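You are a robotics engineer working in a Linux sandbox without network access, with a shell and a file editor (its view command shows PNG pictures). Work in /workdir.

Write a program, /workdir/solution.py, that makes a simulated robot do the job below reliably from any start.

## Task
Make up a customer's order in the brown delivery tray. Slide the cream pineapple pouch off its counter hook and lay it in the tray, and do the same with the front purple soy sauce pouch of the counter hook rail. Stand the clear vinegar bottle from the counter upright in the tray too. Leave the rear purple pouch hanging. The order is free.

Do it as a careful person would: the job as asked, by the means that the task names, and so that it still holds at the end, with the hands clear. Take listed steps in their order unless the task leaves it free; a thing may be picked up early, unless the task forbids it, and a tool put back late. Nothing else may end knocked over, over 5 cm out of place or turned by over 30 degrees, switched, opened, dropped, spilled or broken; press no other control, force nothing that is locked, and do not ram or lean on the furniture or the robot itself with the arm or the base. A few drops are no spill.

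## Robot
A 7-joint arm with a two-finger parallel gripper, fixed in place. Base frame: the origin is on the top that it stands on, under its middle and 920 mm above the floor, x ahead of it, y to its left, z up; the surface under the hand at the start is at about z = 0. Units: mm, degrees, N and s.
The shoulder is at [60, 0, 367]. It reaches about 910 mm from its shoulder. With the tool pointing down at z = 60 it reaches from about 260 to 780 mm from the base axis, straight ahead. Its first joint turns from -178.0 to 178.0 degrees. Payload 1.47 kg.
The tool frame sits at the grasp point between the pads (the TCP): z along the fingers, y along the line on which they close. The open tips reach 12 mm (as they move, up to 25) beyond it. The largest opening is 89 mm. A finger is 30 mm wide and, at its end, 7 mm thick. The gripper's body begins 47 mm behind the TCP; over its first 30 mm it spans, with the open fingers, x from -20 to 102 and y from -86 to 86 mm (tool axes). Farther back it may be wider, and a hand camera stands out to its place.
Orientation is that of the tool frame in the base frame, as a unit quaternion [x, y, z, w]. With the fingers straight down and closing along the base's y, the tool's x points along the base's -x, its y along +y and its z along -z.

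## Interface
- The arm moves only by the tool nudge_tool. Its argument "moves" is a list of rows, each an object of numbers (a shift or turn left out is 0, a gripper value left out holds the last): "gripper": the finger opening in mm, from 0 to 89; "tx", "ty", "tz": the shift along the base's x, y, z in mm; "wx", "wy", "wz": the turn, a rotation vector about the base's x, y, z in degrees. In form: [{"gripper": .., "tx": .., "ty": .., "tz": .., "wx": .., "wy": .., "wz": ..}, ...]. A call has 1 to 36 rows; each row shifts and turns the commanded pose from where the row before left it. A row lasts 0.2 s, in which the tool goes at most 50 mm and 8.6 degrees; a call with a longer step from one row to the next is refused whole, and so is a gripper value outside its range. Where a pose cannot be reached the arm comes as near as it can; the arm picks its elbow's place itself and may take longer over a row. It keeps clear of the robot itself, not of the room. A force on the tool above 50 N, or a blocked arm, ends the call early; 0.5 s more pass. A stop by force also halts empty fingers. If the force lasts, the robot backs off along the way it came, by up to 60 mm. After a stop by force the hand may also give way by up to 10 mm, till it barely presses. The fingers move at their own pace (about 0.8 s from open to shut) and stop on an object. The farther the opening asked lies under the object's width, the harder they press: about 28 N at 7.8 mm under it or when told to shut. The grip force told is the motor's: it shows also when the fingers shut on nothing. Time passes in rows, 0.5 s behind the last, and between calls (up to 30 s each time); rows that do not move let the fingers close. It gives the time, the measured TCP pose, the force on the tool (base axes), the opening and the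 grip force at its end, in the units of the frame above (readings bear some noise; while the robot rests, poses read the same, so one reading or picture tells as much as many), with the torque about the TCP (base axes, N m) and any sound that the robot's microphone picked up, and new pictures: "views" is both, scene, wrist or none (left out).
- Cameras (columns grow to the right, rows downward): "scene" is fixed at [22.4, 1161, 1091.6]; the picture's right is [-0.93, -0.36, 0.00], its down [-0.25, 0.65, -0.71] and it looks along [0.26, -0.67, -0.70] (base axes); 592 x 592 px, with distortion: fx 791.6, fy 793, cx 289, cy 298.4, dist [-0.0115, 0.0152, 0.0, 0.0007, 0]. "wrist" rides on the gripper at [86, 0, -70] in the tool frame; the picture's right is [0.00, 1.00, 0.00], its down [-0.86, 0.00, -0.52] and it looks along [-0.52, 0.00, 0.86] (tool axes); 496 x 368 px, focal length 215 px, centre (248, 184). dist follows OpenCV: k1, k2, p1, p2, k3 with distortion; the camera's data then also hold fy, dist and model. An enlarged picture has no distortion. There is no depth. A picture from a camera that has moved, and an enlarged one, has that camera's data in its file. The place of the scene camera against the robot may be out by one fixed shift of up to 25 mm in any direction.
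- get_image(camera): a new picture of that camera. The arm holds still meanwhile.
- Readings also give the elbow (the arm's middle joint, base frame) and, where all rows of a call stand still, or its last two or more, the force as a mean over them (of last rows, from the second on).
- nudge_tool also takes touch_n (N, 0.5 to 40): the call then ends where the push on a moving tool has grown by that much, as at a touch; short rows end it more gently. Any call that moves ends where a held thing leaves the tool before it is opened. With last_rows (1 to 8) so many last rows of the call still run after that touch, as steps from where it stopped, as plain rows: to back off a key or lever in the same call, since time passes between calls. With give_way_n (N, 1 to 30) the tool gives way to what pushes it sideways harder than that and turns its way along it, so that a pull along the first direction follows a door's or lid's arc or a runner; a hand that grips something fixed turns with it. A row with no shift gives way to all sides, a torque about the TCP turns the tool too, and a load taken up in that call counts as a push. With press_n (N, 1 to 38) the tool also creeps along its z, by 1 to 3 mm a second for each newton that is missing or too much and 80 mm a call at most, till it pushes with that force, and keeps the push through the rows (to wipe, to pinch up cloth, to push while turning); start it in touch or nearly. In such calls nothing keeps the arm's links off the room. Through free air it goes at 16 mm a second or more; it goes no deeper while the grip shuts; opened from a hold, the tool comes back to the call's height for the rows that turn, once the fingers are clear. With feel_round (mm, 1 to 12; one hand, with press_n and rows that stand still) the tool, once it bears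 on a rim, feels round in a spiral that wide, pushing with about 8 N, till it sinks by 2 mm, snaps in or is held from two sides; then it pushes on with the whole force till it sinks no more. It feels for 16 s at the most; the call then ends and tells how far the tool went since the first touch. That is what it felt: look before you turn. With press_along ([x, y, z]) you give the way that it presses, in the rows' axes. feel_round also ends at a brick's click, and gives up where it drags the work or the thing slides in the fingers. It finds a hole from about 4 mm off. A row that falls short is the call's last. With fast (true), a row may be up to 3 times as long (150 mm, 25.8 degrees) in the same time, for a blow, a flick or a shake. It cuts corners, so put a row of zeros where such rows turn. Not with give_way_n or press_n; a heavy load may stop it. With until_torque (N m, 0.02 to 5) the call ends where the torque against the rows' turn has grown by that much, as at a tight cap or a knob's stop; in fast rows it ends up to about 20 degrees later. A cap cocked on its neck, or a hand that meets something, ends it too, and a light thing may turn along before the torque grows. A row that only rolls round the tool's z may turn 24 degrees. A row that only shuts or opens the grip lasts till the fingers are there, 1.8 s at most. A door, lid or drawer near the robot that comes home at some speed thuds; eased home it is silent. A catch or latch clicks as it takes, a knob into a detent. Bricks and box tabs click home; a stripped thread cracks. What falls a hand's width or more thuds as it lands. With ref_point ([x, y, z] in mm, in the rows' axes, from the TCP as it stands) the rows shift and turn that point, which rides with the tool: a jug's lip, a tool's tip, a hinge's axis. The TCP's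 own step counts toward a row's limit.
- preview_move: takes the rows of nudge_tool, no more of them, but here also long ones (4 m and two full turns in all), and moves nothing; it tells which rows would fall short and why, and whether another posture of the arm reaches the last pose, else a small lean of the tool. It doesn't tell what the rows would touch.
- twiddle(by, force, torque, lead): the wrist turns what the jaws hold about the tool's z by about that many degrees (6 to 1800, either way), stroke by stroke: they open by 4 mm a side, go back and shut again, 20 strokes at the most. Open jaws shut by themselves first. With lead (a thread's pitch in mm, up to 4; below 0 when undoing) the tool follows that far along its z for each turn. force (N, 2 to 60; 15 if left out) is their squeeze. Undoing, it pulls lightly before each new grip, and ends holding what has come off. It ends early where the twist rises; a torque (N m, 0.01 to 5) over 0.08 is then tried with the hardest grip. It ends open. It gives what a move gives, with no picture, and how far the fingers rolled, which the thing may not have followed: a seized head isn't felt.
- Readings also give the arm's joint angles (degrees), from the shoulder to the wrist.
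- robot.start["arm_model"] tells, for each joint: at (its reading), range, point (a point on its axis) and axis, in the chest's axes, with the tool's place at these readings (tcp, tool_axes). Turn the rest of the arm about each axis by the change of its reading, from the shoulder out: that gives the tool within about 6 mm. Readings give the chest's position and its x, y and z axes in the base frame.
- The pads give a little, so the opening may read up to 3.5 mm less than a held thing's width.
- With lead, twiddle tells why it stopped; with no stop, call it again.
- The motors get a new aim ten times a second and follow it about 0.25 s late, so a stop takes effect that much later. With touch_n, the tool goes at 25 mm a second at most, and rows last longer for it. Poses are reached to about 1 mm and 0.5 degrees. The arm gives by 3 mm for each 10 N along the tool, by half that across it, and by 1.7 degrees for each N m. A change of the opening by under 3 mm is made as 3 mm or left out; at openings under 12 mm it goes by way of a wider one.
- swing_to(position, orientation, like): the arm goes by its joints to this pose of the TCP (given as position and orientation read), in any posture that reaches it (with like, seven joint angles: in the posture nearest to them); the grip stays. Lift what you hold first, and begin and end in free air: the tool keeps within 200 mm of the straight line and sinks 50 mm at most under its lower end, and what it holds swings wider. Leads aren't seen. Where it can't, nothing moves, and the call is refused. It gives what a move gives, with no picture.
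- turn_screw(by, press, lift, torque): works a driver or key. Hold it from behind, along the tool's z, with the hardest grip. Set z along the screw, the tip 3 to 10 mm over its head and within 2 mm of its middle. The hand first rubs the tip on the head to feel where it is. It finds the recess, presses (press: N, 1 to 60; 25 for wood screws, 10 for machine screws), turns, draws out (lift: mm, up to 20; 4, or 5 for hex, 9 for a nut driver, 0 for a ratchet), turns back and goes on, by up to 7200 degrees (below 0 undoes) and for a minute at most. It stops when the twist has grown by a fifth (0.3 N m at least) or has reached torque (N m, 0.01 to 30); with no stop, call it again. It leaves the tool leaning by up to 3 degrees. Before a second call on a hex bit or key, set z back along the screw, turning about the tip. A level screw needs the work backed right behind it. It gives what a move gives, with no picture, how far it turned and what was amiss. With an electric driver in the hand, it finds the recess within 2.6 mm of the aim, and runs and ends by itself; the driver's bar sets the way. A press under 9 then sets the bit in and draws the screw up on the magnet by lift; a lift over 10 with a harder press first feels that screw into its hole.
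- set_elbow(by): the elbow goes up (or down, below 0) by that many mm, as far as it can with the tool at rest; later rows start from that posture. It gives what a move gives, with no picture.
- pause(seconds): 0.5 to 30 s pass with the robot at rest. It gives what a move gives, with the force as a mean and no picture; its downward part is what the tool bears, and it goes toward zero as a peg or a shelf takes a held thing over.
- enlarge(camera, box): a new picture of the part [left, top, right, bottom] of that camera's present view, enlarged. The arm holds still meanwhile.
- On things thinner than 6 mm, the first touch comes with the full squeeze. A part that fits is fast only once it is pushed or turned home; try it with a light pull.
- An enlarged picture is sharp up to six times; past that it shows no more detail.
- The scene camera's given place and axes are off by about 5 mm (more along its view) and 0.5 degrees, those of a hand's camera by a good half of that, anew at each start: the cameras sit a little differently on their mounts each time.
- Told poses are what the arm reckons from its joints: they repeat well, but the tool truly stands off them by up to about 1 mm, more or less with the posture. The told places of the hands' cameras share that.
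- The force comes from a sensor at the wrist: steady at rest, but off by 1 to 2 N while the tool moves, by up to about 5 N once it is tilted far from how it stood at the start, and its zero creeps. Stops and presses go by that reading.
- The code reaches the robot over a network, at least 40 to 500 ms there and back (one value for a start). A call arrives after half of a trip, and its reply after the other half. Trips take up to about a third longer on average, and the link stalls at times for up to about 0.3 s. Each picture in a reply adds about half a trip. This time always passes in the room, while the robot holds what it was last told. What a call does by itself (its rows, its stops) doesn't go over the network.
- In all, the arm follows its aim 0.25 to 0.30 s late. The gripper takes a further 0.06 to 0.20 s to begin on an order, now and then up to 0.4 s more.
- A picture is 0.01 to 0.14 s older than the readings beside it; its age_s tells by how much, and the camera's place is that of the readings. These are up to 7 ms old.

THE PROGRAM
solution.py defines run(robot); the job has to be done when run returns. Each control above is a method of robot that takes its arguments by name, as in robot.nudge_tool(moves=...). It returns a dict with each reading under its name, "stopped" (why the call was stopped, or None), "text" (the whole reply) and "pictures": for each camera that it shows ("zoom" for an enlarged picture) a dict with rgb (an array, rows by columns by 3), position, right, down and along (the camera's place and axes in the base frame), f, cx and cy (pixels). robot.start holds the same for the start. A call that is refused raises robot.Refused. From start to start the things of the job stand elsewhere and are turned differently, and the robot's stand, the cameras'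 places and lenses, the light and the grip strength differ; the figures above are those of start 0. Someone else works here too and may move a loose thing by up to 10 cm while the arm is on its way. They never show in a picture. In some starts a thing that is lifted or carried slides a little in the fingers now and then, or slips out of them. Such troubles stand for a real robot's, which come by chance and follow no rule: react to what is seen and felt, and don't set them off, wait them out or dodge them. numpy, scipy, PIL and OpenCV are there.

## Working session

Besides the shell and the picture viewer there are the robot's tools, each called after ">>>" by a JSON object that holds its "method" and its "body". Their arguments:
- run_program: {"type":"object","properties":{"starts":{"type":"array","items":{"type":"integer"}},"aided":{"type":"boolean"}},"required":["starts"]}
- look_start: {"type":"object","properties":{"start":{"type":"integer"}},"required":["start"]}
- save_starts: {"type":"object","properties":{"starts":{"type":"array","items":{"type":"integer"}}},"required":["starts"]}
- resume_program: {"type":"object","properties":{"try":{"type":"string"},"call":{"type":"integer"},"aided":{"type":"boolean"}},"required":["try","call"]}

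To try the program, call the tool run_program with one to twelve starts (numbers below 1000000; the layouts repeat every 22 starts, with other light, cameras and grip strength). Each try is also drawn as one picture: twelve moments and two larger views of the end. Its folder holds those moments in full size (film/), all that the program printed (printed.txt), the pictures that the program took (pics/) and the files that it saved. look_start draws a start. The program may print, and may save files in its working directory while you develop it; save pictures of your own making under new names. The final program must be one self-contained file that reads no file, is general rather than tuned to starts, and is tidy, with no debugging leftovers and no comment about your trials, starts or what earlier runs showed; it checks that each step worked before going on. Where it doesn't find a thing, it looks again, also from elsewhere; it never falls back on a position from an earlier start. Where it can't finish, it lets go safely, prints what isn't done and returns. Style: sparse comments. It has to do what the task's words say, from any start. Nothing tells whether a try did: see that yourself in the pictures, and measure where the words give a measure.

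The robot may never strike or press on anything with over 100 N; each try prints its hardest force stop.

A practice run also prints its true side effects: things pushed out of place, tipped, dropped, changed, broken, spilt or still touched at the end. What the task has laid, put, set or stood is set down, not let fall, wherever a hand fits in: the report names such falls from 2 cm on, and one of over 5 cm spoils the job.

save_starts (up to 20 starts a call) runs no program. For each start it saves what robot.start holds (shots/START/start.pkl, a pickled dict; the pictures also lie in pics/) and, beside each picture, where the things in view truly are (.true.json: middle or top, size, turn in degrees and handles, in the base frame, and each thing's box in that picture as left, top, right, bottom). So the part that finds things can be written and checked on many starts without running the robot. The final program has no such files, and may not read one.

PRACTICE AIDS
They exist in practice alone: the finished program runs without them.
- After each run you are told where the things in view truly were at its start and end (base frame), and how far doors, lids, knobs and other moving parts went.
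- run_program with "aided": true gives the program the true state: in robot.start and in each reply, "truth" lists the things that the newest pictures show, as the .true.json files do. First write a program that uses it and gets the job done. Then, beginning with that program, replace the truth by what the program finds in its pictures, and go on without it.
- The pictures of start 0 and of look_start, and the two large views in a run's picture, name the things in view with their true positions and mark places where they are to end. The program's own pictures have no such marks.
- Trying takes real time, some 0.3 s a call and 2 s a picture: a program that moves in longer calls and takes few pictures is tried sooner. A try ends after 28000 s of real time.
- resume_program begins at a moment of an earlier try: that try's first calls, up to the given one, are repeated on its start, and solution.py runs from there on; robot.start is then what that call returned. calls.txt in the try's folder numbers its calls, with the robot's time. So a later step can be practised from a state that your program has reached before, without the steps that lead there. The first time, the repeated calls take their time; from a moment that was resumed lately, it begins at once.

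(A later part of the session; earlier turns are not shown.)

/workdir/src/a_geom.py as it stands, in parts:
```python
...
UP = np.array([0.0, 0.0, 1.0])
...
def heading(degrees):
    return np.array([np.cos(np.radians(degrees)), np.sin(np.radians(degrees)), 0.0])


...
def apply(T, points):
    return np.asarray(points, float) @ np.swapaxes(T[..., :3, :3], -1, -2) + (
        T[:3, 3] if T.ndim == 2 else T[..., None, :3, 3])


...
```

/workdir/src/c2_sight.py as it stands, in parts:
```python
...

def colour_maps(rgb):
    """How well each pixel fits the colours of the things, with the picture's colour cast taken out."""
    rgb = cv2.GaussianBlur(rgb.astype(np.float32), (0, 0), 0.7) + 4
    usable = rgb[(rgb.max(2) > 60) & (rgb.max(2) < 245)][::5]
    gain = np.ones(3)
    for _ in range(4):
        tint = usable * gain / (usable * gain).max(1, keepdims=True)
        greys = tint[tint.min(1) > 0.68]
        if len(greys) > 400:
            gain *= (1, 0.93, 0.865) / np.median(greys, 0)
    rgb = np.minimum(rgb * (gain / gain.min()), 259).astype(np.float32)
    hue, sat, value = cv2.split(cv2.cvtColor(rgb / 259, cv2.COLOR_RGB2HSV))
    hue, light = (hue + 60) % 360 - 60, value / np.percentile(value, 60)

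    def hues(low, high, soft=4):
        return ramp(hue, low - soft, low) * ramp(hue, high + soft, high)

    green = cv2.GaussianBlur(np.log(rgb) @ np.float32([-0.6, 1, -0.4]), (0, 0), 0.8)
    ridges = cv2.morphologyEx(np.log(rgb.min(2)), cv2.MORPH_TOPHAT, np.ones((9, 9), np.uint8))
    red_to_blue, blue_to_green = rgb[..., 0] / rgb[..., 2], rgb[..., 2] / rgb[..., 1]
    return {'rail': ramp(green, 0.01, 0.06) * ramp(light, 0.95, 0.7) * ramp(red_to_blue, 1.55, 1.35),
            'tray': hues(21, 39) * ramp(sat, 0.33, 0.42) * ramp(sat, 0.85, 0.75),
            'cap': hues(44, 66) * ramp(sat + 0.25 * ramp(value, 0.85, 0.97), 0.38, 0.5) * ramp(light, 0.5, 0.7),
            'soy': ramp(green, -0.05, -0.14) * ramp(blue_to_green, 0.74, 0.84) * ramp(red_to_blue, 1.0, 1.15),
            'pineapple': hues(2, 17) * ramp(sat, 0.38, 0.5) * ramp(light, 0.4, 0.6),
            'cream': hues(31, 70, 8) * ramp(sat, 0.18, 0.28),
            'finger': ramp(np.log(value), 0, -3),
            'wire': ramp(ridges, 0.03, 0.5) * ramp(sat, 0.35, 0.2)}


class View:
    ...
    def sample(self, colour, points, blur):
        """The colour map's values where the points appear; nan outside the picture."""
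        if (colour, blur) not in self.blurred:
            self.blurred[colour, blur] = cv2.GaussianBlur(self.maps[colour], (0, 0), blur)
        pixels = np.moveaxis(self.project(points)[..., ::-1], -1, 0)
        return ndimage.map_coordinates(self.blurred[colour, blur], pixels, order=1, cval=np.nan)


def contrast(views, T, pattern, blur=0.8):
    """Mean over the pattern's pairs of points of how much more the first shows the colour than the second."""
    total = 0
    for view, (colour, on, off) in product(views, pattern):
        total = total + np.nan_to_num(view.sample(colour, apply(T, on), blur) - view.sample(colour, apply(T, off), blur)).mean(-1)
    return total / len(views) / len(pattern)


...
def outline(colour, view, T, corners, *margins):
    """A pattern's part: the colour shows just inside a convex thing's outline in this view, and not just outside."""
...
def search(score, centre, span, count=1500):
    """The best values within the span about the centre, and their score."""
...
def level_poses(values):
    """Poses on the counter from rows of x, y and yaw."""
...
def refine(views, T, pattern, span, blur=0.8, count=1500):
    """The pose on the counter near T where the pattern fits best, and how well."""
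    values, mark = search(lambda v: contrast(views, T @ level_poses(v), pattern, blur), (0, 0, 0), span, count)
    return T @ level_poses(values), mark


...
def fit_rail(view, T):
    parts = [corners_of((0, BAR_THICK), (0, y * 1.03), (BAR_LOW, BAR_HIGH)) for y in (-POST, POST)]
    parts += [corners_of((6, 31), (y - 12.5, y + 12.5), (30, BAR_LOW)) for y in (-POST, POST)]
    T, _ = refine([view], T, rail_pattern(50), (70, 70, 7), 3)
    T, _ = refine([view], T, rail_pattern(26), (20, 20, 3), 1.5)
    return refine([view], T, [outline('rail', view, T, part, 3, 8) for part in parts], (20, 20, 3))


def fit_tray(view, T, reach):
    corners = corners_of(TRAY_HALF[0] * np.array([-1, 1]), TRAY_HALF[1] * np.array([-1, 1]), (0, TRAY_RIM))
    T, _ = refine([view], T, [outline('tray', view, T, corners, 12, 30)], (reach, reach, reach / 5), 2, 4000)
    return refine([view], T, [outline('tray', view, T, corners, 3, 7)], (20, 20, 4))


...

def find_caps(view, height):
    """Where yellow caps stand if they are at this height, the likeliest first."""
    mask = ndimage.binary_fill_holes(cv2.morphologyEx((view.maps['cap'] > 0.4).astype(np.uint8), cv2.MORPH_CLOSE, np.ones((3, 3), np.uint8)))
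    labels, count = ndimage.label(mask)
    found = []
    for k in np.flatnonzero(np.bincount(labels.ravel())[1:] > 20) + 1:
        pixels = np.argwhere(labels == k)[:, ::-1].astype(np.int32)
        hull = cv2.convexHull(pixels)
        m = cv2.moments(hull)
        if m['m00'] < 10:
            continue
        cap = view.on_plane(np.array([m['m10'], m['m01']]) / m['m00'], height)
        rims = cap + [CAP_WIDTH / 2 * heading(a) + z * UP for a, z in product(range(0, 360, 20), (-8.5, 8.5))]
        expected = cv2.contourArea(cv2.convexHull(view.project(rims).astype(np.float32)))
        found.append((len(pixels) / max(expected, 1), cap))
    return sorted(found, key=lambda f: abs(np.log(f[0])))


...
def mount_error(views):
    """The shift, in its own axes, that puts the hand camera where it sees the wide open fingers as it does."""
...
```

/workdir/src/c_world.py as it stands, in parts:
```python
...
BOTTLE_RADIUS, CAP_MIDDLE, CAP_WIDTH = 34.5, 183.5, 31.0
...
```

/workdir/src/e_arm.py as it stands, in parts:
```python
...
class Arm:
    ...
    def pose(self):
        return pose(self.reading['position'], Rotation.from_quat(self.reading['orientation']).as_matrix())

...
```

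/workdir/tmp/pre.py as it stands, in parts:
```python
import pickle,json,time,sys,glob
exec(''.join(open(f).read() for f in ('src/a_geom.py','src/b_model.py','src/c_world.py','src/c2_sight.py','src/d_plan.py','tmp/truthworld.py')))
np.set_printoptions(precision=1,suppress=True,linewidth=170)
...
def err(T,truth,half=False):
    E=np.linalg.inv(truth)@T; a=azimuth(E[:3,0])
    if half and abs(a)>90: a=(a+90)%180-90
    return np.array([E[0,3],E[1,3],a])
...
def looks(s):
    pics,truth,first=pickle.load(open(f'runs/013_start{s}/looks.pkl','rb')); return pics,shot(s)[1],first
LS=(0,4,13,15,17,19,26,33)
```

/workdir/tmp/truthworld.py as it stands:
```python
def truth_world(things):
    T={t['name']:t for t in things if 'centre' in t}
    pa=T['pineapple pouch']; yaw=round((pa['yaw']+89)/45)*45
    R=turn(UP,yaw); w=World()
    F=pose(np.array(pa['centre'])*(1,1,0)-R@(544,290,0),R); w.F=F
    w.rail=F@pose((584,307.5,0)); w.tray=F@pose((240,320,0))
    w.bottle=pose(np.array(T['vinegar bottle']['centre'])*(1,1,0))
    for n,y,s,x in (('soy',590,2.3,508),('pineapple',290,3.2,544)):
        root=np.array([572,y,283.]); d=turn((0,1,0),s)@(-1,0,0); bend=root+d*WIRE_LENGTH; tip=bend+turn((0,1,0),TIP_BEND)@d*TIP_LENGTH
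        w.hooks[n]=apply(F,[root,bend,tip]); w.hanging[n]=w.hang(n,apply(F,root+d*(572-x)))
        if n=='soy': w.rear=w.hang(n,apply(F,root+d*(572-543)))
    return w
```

View /workdir/tmp/v.png

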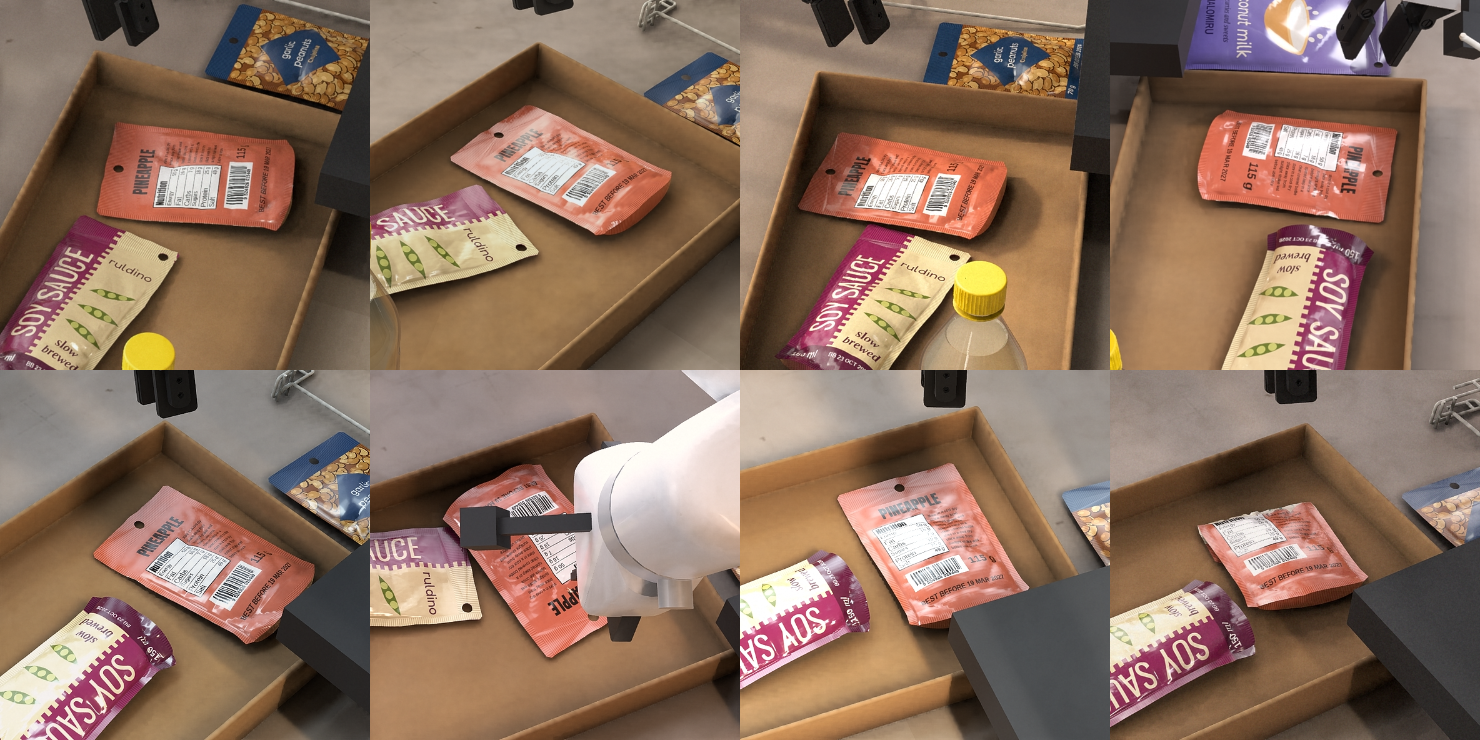

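```bash
cd /workdir && python3 - <<'E'
p='src/c2_sight.py'; s=open(p).read()
s=s.replace("'finger'","'dark'")
s=s.replace("""    return refine([view], T, [outline('rail', view, T, part, 3, 8) for part in parts], (20, 20, 3))""",
"""    T, mark = refine([view], T, [outline('rail', view, T, part, 3, 8) for part in parts], (20, 20, 3))
    return refine([view], T, [outline('dark', view, T, part, 2, 4) for part in parts], (14, 14, 2))[0], mark""")
s+='''

def fit_cap(view, cap, span):
    """The cap's middle near `cap`, and how well its outline shows there."""
    margin = 1.5 * np.linalg.norm(cap - view.camera[:3, 3]) / view.focal[0]
    pattern = [outline('cap', view, pose(cap), CAP_RIMS, margin, 2 * margin)]
    return search(lambda at: contrast([view], level_poses(at * 0) + np.pad(at[..., None], ((0, 0), (0, 1), (3, 0))), pattern), cap, span)
'''
s=s.replace("""def find_caps(view, height):""","""CAP_RIMS = np.array([CAP_WIDTH / 2 * heading(a) + z * UP for a, z in product(range(0, 360, 20), (-8.5, 8.5))])


def find_caps(view, height):""")
open(p,'w').write(s)
E
cat > tmp/s10.py <<'E'
exec(open('tmp/pre.py').read())
for s in LS:
    pics,w,first=looks(s)
    ov=View(pics['over']); sh,mm=mount_error([View(first['wrist']),ov]); MO=pose(sh); ov.camera=ov.camera@MO
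    r,mr=fit_rail(ov,w.rail@level_poses((20,-20,3))); t,mt=fit_tray(ov,w.tray,40)
    print(s,'rail',err(r,w.rail),round(mr,2),'tray',err(t,w.tray))
    sc=View(pics['scene']); ts,ms=fit_tray(sc,t,60); sc.camera=t@np.linalg.inv(ts)@sc.camera
    true=apply(w.bottle,CAP_MIDDLE*UP)
    for k in ('scene','over','cap','cap2'):
        v=sc if k=='scene' else View(pics[k])
        if k!='scene': v.camera=v.camera@MO
        out=[]
        for ratio,c in find_caps(v,CAP_MIDDLE)[:3]:
            c2,m=fit_cap(v,c,(12,12,0.1)); out.append(f'{ratio:.2f} {c2-true} {m:.2f};')
        if k[:3]=='cap':
            c3,m=fit_cap(v,true+(4,-4,0),(15,15,8)); out=out[:1]+[f'3D {(c3-true)@v.camera[:3,:3]} {c3-true} {m:.2f}']
        print('   ',k,*out)
E
python3 tmp/s10.py
```

```text
0 rail [-1.6 10.1 -1.1] 0.36 tray [ 2.9 -0.6 -0.2]
    scene 1.27 [12.5 -8.3  0.1] 0.82; 0.07 [-30.2 421.2   0.1] 0.13;
    over 1.02 [ 8.2 -0.9 -0.1] 0.83;
    cap 1.07 [ 3.3 -1.9  0.1] 0.80; 3D [-0.9  4.1 -4.9] [-2.4 -1.9  5.7] 0.81
    cap2 15.72 [489.6 284.6   0.1] 0.08; 3D [-1.   1.1 19.2] [17.   8.8  1.5] 0.76
4 rail [-4.7 -3.   0.9] 0.41 tray [-0.9  0.4  0.1]
    scene 1.18 [7.9 7.6 0.1] 0.82; 0.18 [-1038.7  -850.9    -0.1] 0.24;
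    over 1.07 [-2.9  1.2  0.1] 0.95; 0.17 [-696.9  137.6   -0.1] 0.22;
    cap 0.98 [-1.4  0.2  0.1] 0.77; 3D [-0.2  3.6 -8.9] [-1.3 -6.8  6.7] 0.78
    cap2 1.06 [-1.4  0.2  0.1] 0.92; 3D [-1.1  0.8 -4.6] [-1.3  0.3  4.6] 0.96
13 rail [  3.  -12.5   1. ] 0.29 tray [ 2.7 -2.7 -0. ]
    scene 1.12 [-12.6 -40.7   0.1] 0.93; 0.24 [577.7 404.9  -0.1] 0.14; 0.19 [554.8 439.8  -0.1] 0.18;
    over 1.21 [ 3.  -3.7  0.1] 0.96;
    cap 1.09 [-1.6 -3.2  0.1] 0.87; 3D [-0.9  5.7 -8.6] [-6.8  2.   7.6] 0.91
    cap2 1.06 [ 0.9 -1.6  0.1] 0.85; 3D [-0.8  1.5 -2.8] [-0.5 -0.6  3.1] 0.87
15 rail [-1.7 14.2 -1.8] 0.4 tray [2.4 1.5 0.1]
    scene 1.14 [11.  -5.8  0.1] 0.80; 0.18 [ 55.1 631.9  -0.1] 0.36; 0.17 [ 48.4 634.3   0.1] 0.36;
    over 1.05 [6.4 2.4 0.1] 0.93; 0.37 [-236.5  687.9   -0.1] 0.29; 0.17 [-272.   607.1   -0.1] 0.16;
    cap 1.00 [4.2 0.  0.1] 0.77; 3D [ 0.1  3.4 -2.2] [-0.2  0.1  4.1] 0.78
    cap2 1.06 [ 0.5 -0.1  0.1] 0.89; 3D [ 0.2  0.5 -3.3] [-1.   0.8  3.1] 0.91
17 rail [-5.8 -7.1  1.4] 0.35 tray [ 0.1 -3.   0.1]
    scene 0.96 [-4.1 -0.1 -0.1] 0.77; 0.20 [-99.7 468.2   0.1] 0.17; 0.20 [-21.  493.8   0. ] 0.11;
    over 0.98 [-6.4  1.5 -0.1] 0.87;
    cap 1.04 [-1.7  0.4  0.1] 0.90; 3D [ 0.4  0.5 -6.7] [-5.5  0.4  3.9] 0.91
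    cap2 1.31 [29.4  0.2  0.1] 0.72; 3D [ 0.8  0.1 16. ] [16.   0.7  0.4] 0.75
19 rail [-4.   8.7 -1.4] 0.36 tray [ 2.5 -0.9 -0. ]
    scene 1.09 [14.5 -7.5  0.1] 0.91; 0.22 [-81.4 524.8  -0.1] 0.28; 0.17 [-88.4 530.2   0.1] 0.28;
    over 0.70 [ 5.5 -2.  -0.1] 0.81;
    cap 0.99 [-3.6  1.9 -0.1] 0.91; 3D [-1.8  2.6  0.9] [-1.7  1.8 -2.1] 0.91
    cap2 3D [-1.3 -1.1 20.5] [19.  -6.4  4.7] 0.00
26 rail [  7.  -10.4   0.5] 0.35 tray [ 5.3 -1.8  0.1]
    scene 1.01 [ 4.  11.2  0.1] 0.86; 0.10 [-653.6  106.2   -0.1] 0.18;
    over 1.23 [4.8 8.3 0.1] 0.93;
    cap 1.08 [-3.7  1.9  0.1] 0.69; 3D [-1.6  5.5 -9.2] [-3.3 -6.5  8. ] 0.73
    cap2 1.08 [-1.5  0.3  0.1] 0.90; 3D [-1.2  0.9 -6.4] [-1.5  0.3  6.4] 0.96
33 rail [-4.7  1.5 -1.2] 0.4 tray [-2.  -6.5 -0.1]
    scene 1.13 [  8.2 -10.    0.1] 0.76; 0.16 [ 92.6 372.8  -0.1] 0.24; 0.15 [ 60.8 357.8   0.1] 0.27;
    over 1.02 [ 3.5 -4.7 -0. ] 0.91; 0.12 [-243.5  327.5   -0.1] 0.16;
    cap 0.97 [ 2.  -2.9  0.1] 0.74; 3D [-2.5  4.2 -7.8] [-5.2 -3.1  6.9] 0.76
    cap2 1.03 [ 0.6 -0.8  0.1] 0.83; 3D [-0.7 -0.4 -2.9] [ 0.7 -2.3  1.7] 0.83
```

```bash
cd /workdir && cat > tmp/s8.py <<'E'
exec(open('tmp/pre.py').read())
src=open('src/c2_sight.py').read()
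i=src.index('def colour_maps'); j=src.index('    def hues')
exec(src[i:j].replace('colour_maps','raw')+"    return {'hue':hue,'sat':sat,'light':light}\n")
np.set_printoptions(precision=2)
for s in LS:
    pics,w,first=looks(s)
    for k in ('cap','cap2'):
        v=View(pics[k]); v.maps=raw(pics[k]['rgb']); out=[]
        P=apply(w.bottle,CAP_MIDDLE*UP)+np.array([(x,y,0) for x in range(-10,11,2) for y in (-3,0,3)])@v.camera[:3,:3].T
        print(s,k,' '.join(f"{c}{np.percentile(v.sample(c,P,0.1),[10,50,90])}" for c in ('hue','sat','light')))
    v=View(pics['over']); v.maps=raw(pics['over']['rgb']); P=apply(w.tray,[(x,y,0) for x in range(-110,111,10) for y in range(-230,231,10)])
    print('    tray',' '.join(f"{c}{np.percentile(v.sample(c,P,0.1),[2,50,98])}" for c in ('hue','sat','light')))
E
python3 tmp/s8.py
```

```text
0 cap hue[44.03 46.64 47.53] sat[0.58 0.59 0.85] light[0.74 1.78 1.8 ]
0 cap2 hue[43.07 44.   44.56] sat[0.74 0.79 0.81] light[0.63 0.7  0.84]
    tray hue[28.4  29.34 90.78] sat[0.05 0.46 0.52] light[0.41 0.92 1.15]
4 cap hue[44.24 47.31 47.78] sat[0.63 0.63 0.79] light[1.11 1.44 1.46]
4 cap2 hue[50.26 50.48 50.88] sat[0.83 0.84 0.85] light[1.49 1.54 1.56]
    tray hue[27.82 29.92 31.64] sat[0.42 0.47 0.53] light[0.58 0.95 1.09]
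13 cap hue[46.2  46.76 47.11] sat[0.63 0.64 0.73] light[1.19 1.54 1.56]
13 cap2 hue[47.76 48.15 48.51] sat[0.66 0.67 0.68] light[1.62 1.65 1.66]
    tray hue[28.25 29.84 31.28] sat[0.43 0.45 0.5 ] light[0.47 0.92 1.07]
15 cap hue[44.16 48.24 49.89] sat[0.66 0.67 0.86] light[1.25 1.4  1.4 ]
15 cap2 hue[49.04 49.42 49.7 ] sat[0.66 0.68 0.72] light[1.42 1.43 1.47]
    tray hue[27.49 30.65 31.61] sat[0.38 0.47 0.56] light[0.73 1.17 1.29]
17 cap hue[60.05 60.22 60.55] sat[0.36 0.38 0.4 ] light[1.5 1.5 1.5]
17 cap2 hue[42.65 45.3  46.11] sat[0.71 0.84 0.86] light[0.85 0.87 0.94]
    tray hue[28.98 31.43 32.49] sat[0.42 0.44 0.5 ] light[0.51 0.95 1.11]
19 cap hue[47.07 48.56 50.27] sat[0.64 0.67 0.68] light[1.92 2.15 2.28]
19 cap2 hue[32.23 36.29 38.5 ] sat[0.53 0.76 0.78] light[0.45 0.77 0.87]
    tray hue[28.26 30.32 35.27] sat[0.15 0.48 0.52] light[0.42 1.03 1.53]
26 cap hue[42.4  46.97 48.09] sat[0.66 0.68 0.86] light[0.91 1.57 1.66]
26 cap2 hue[50.08 50.45 51.58] sat[0.85 0.89 0.91] light[1.57 1.76 2.01]
    tray hue[28.64 31.2  32.06] sat[0.27 0.46 0.49] light[0.57 1.2  1.58]
33 cap hue[44.51 46.95 47.63] sat[0.61 0.62 0.68] light[1.11 1.37 1.39]
33 cap2 hue[47.7 48.  49. ] sat[0.67 0.71 0.77] light[1.35 1.39 1.43]
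    tray hue[27.24 30.66 32.26] sat[0.41 0.45 0.51] light[0.56 0.93 1.09]
```

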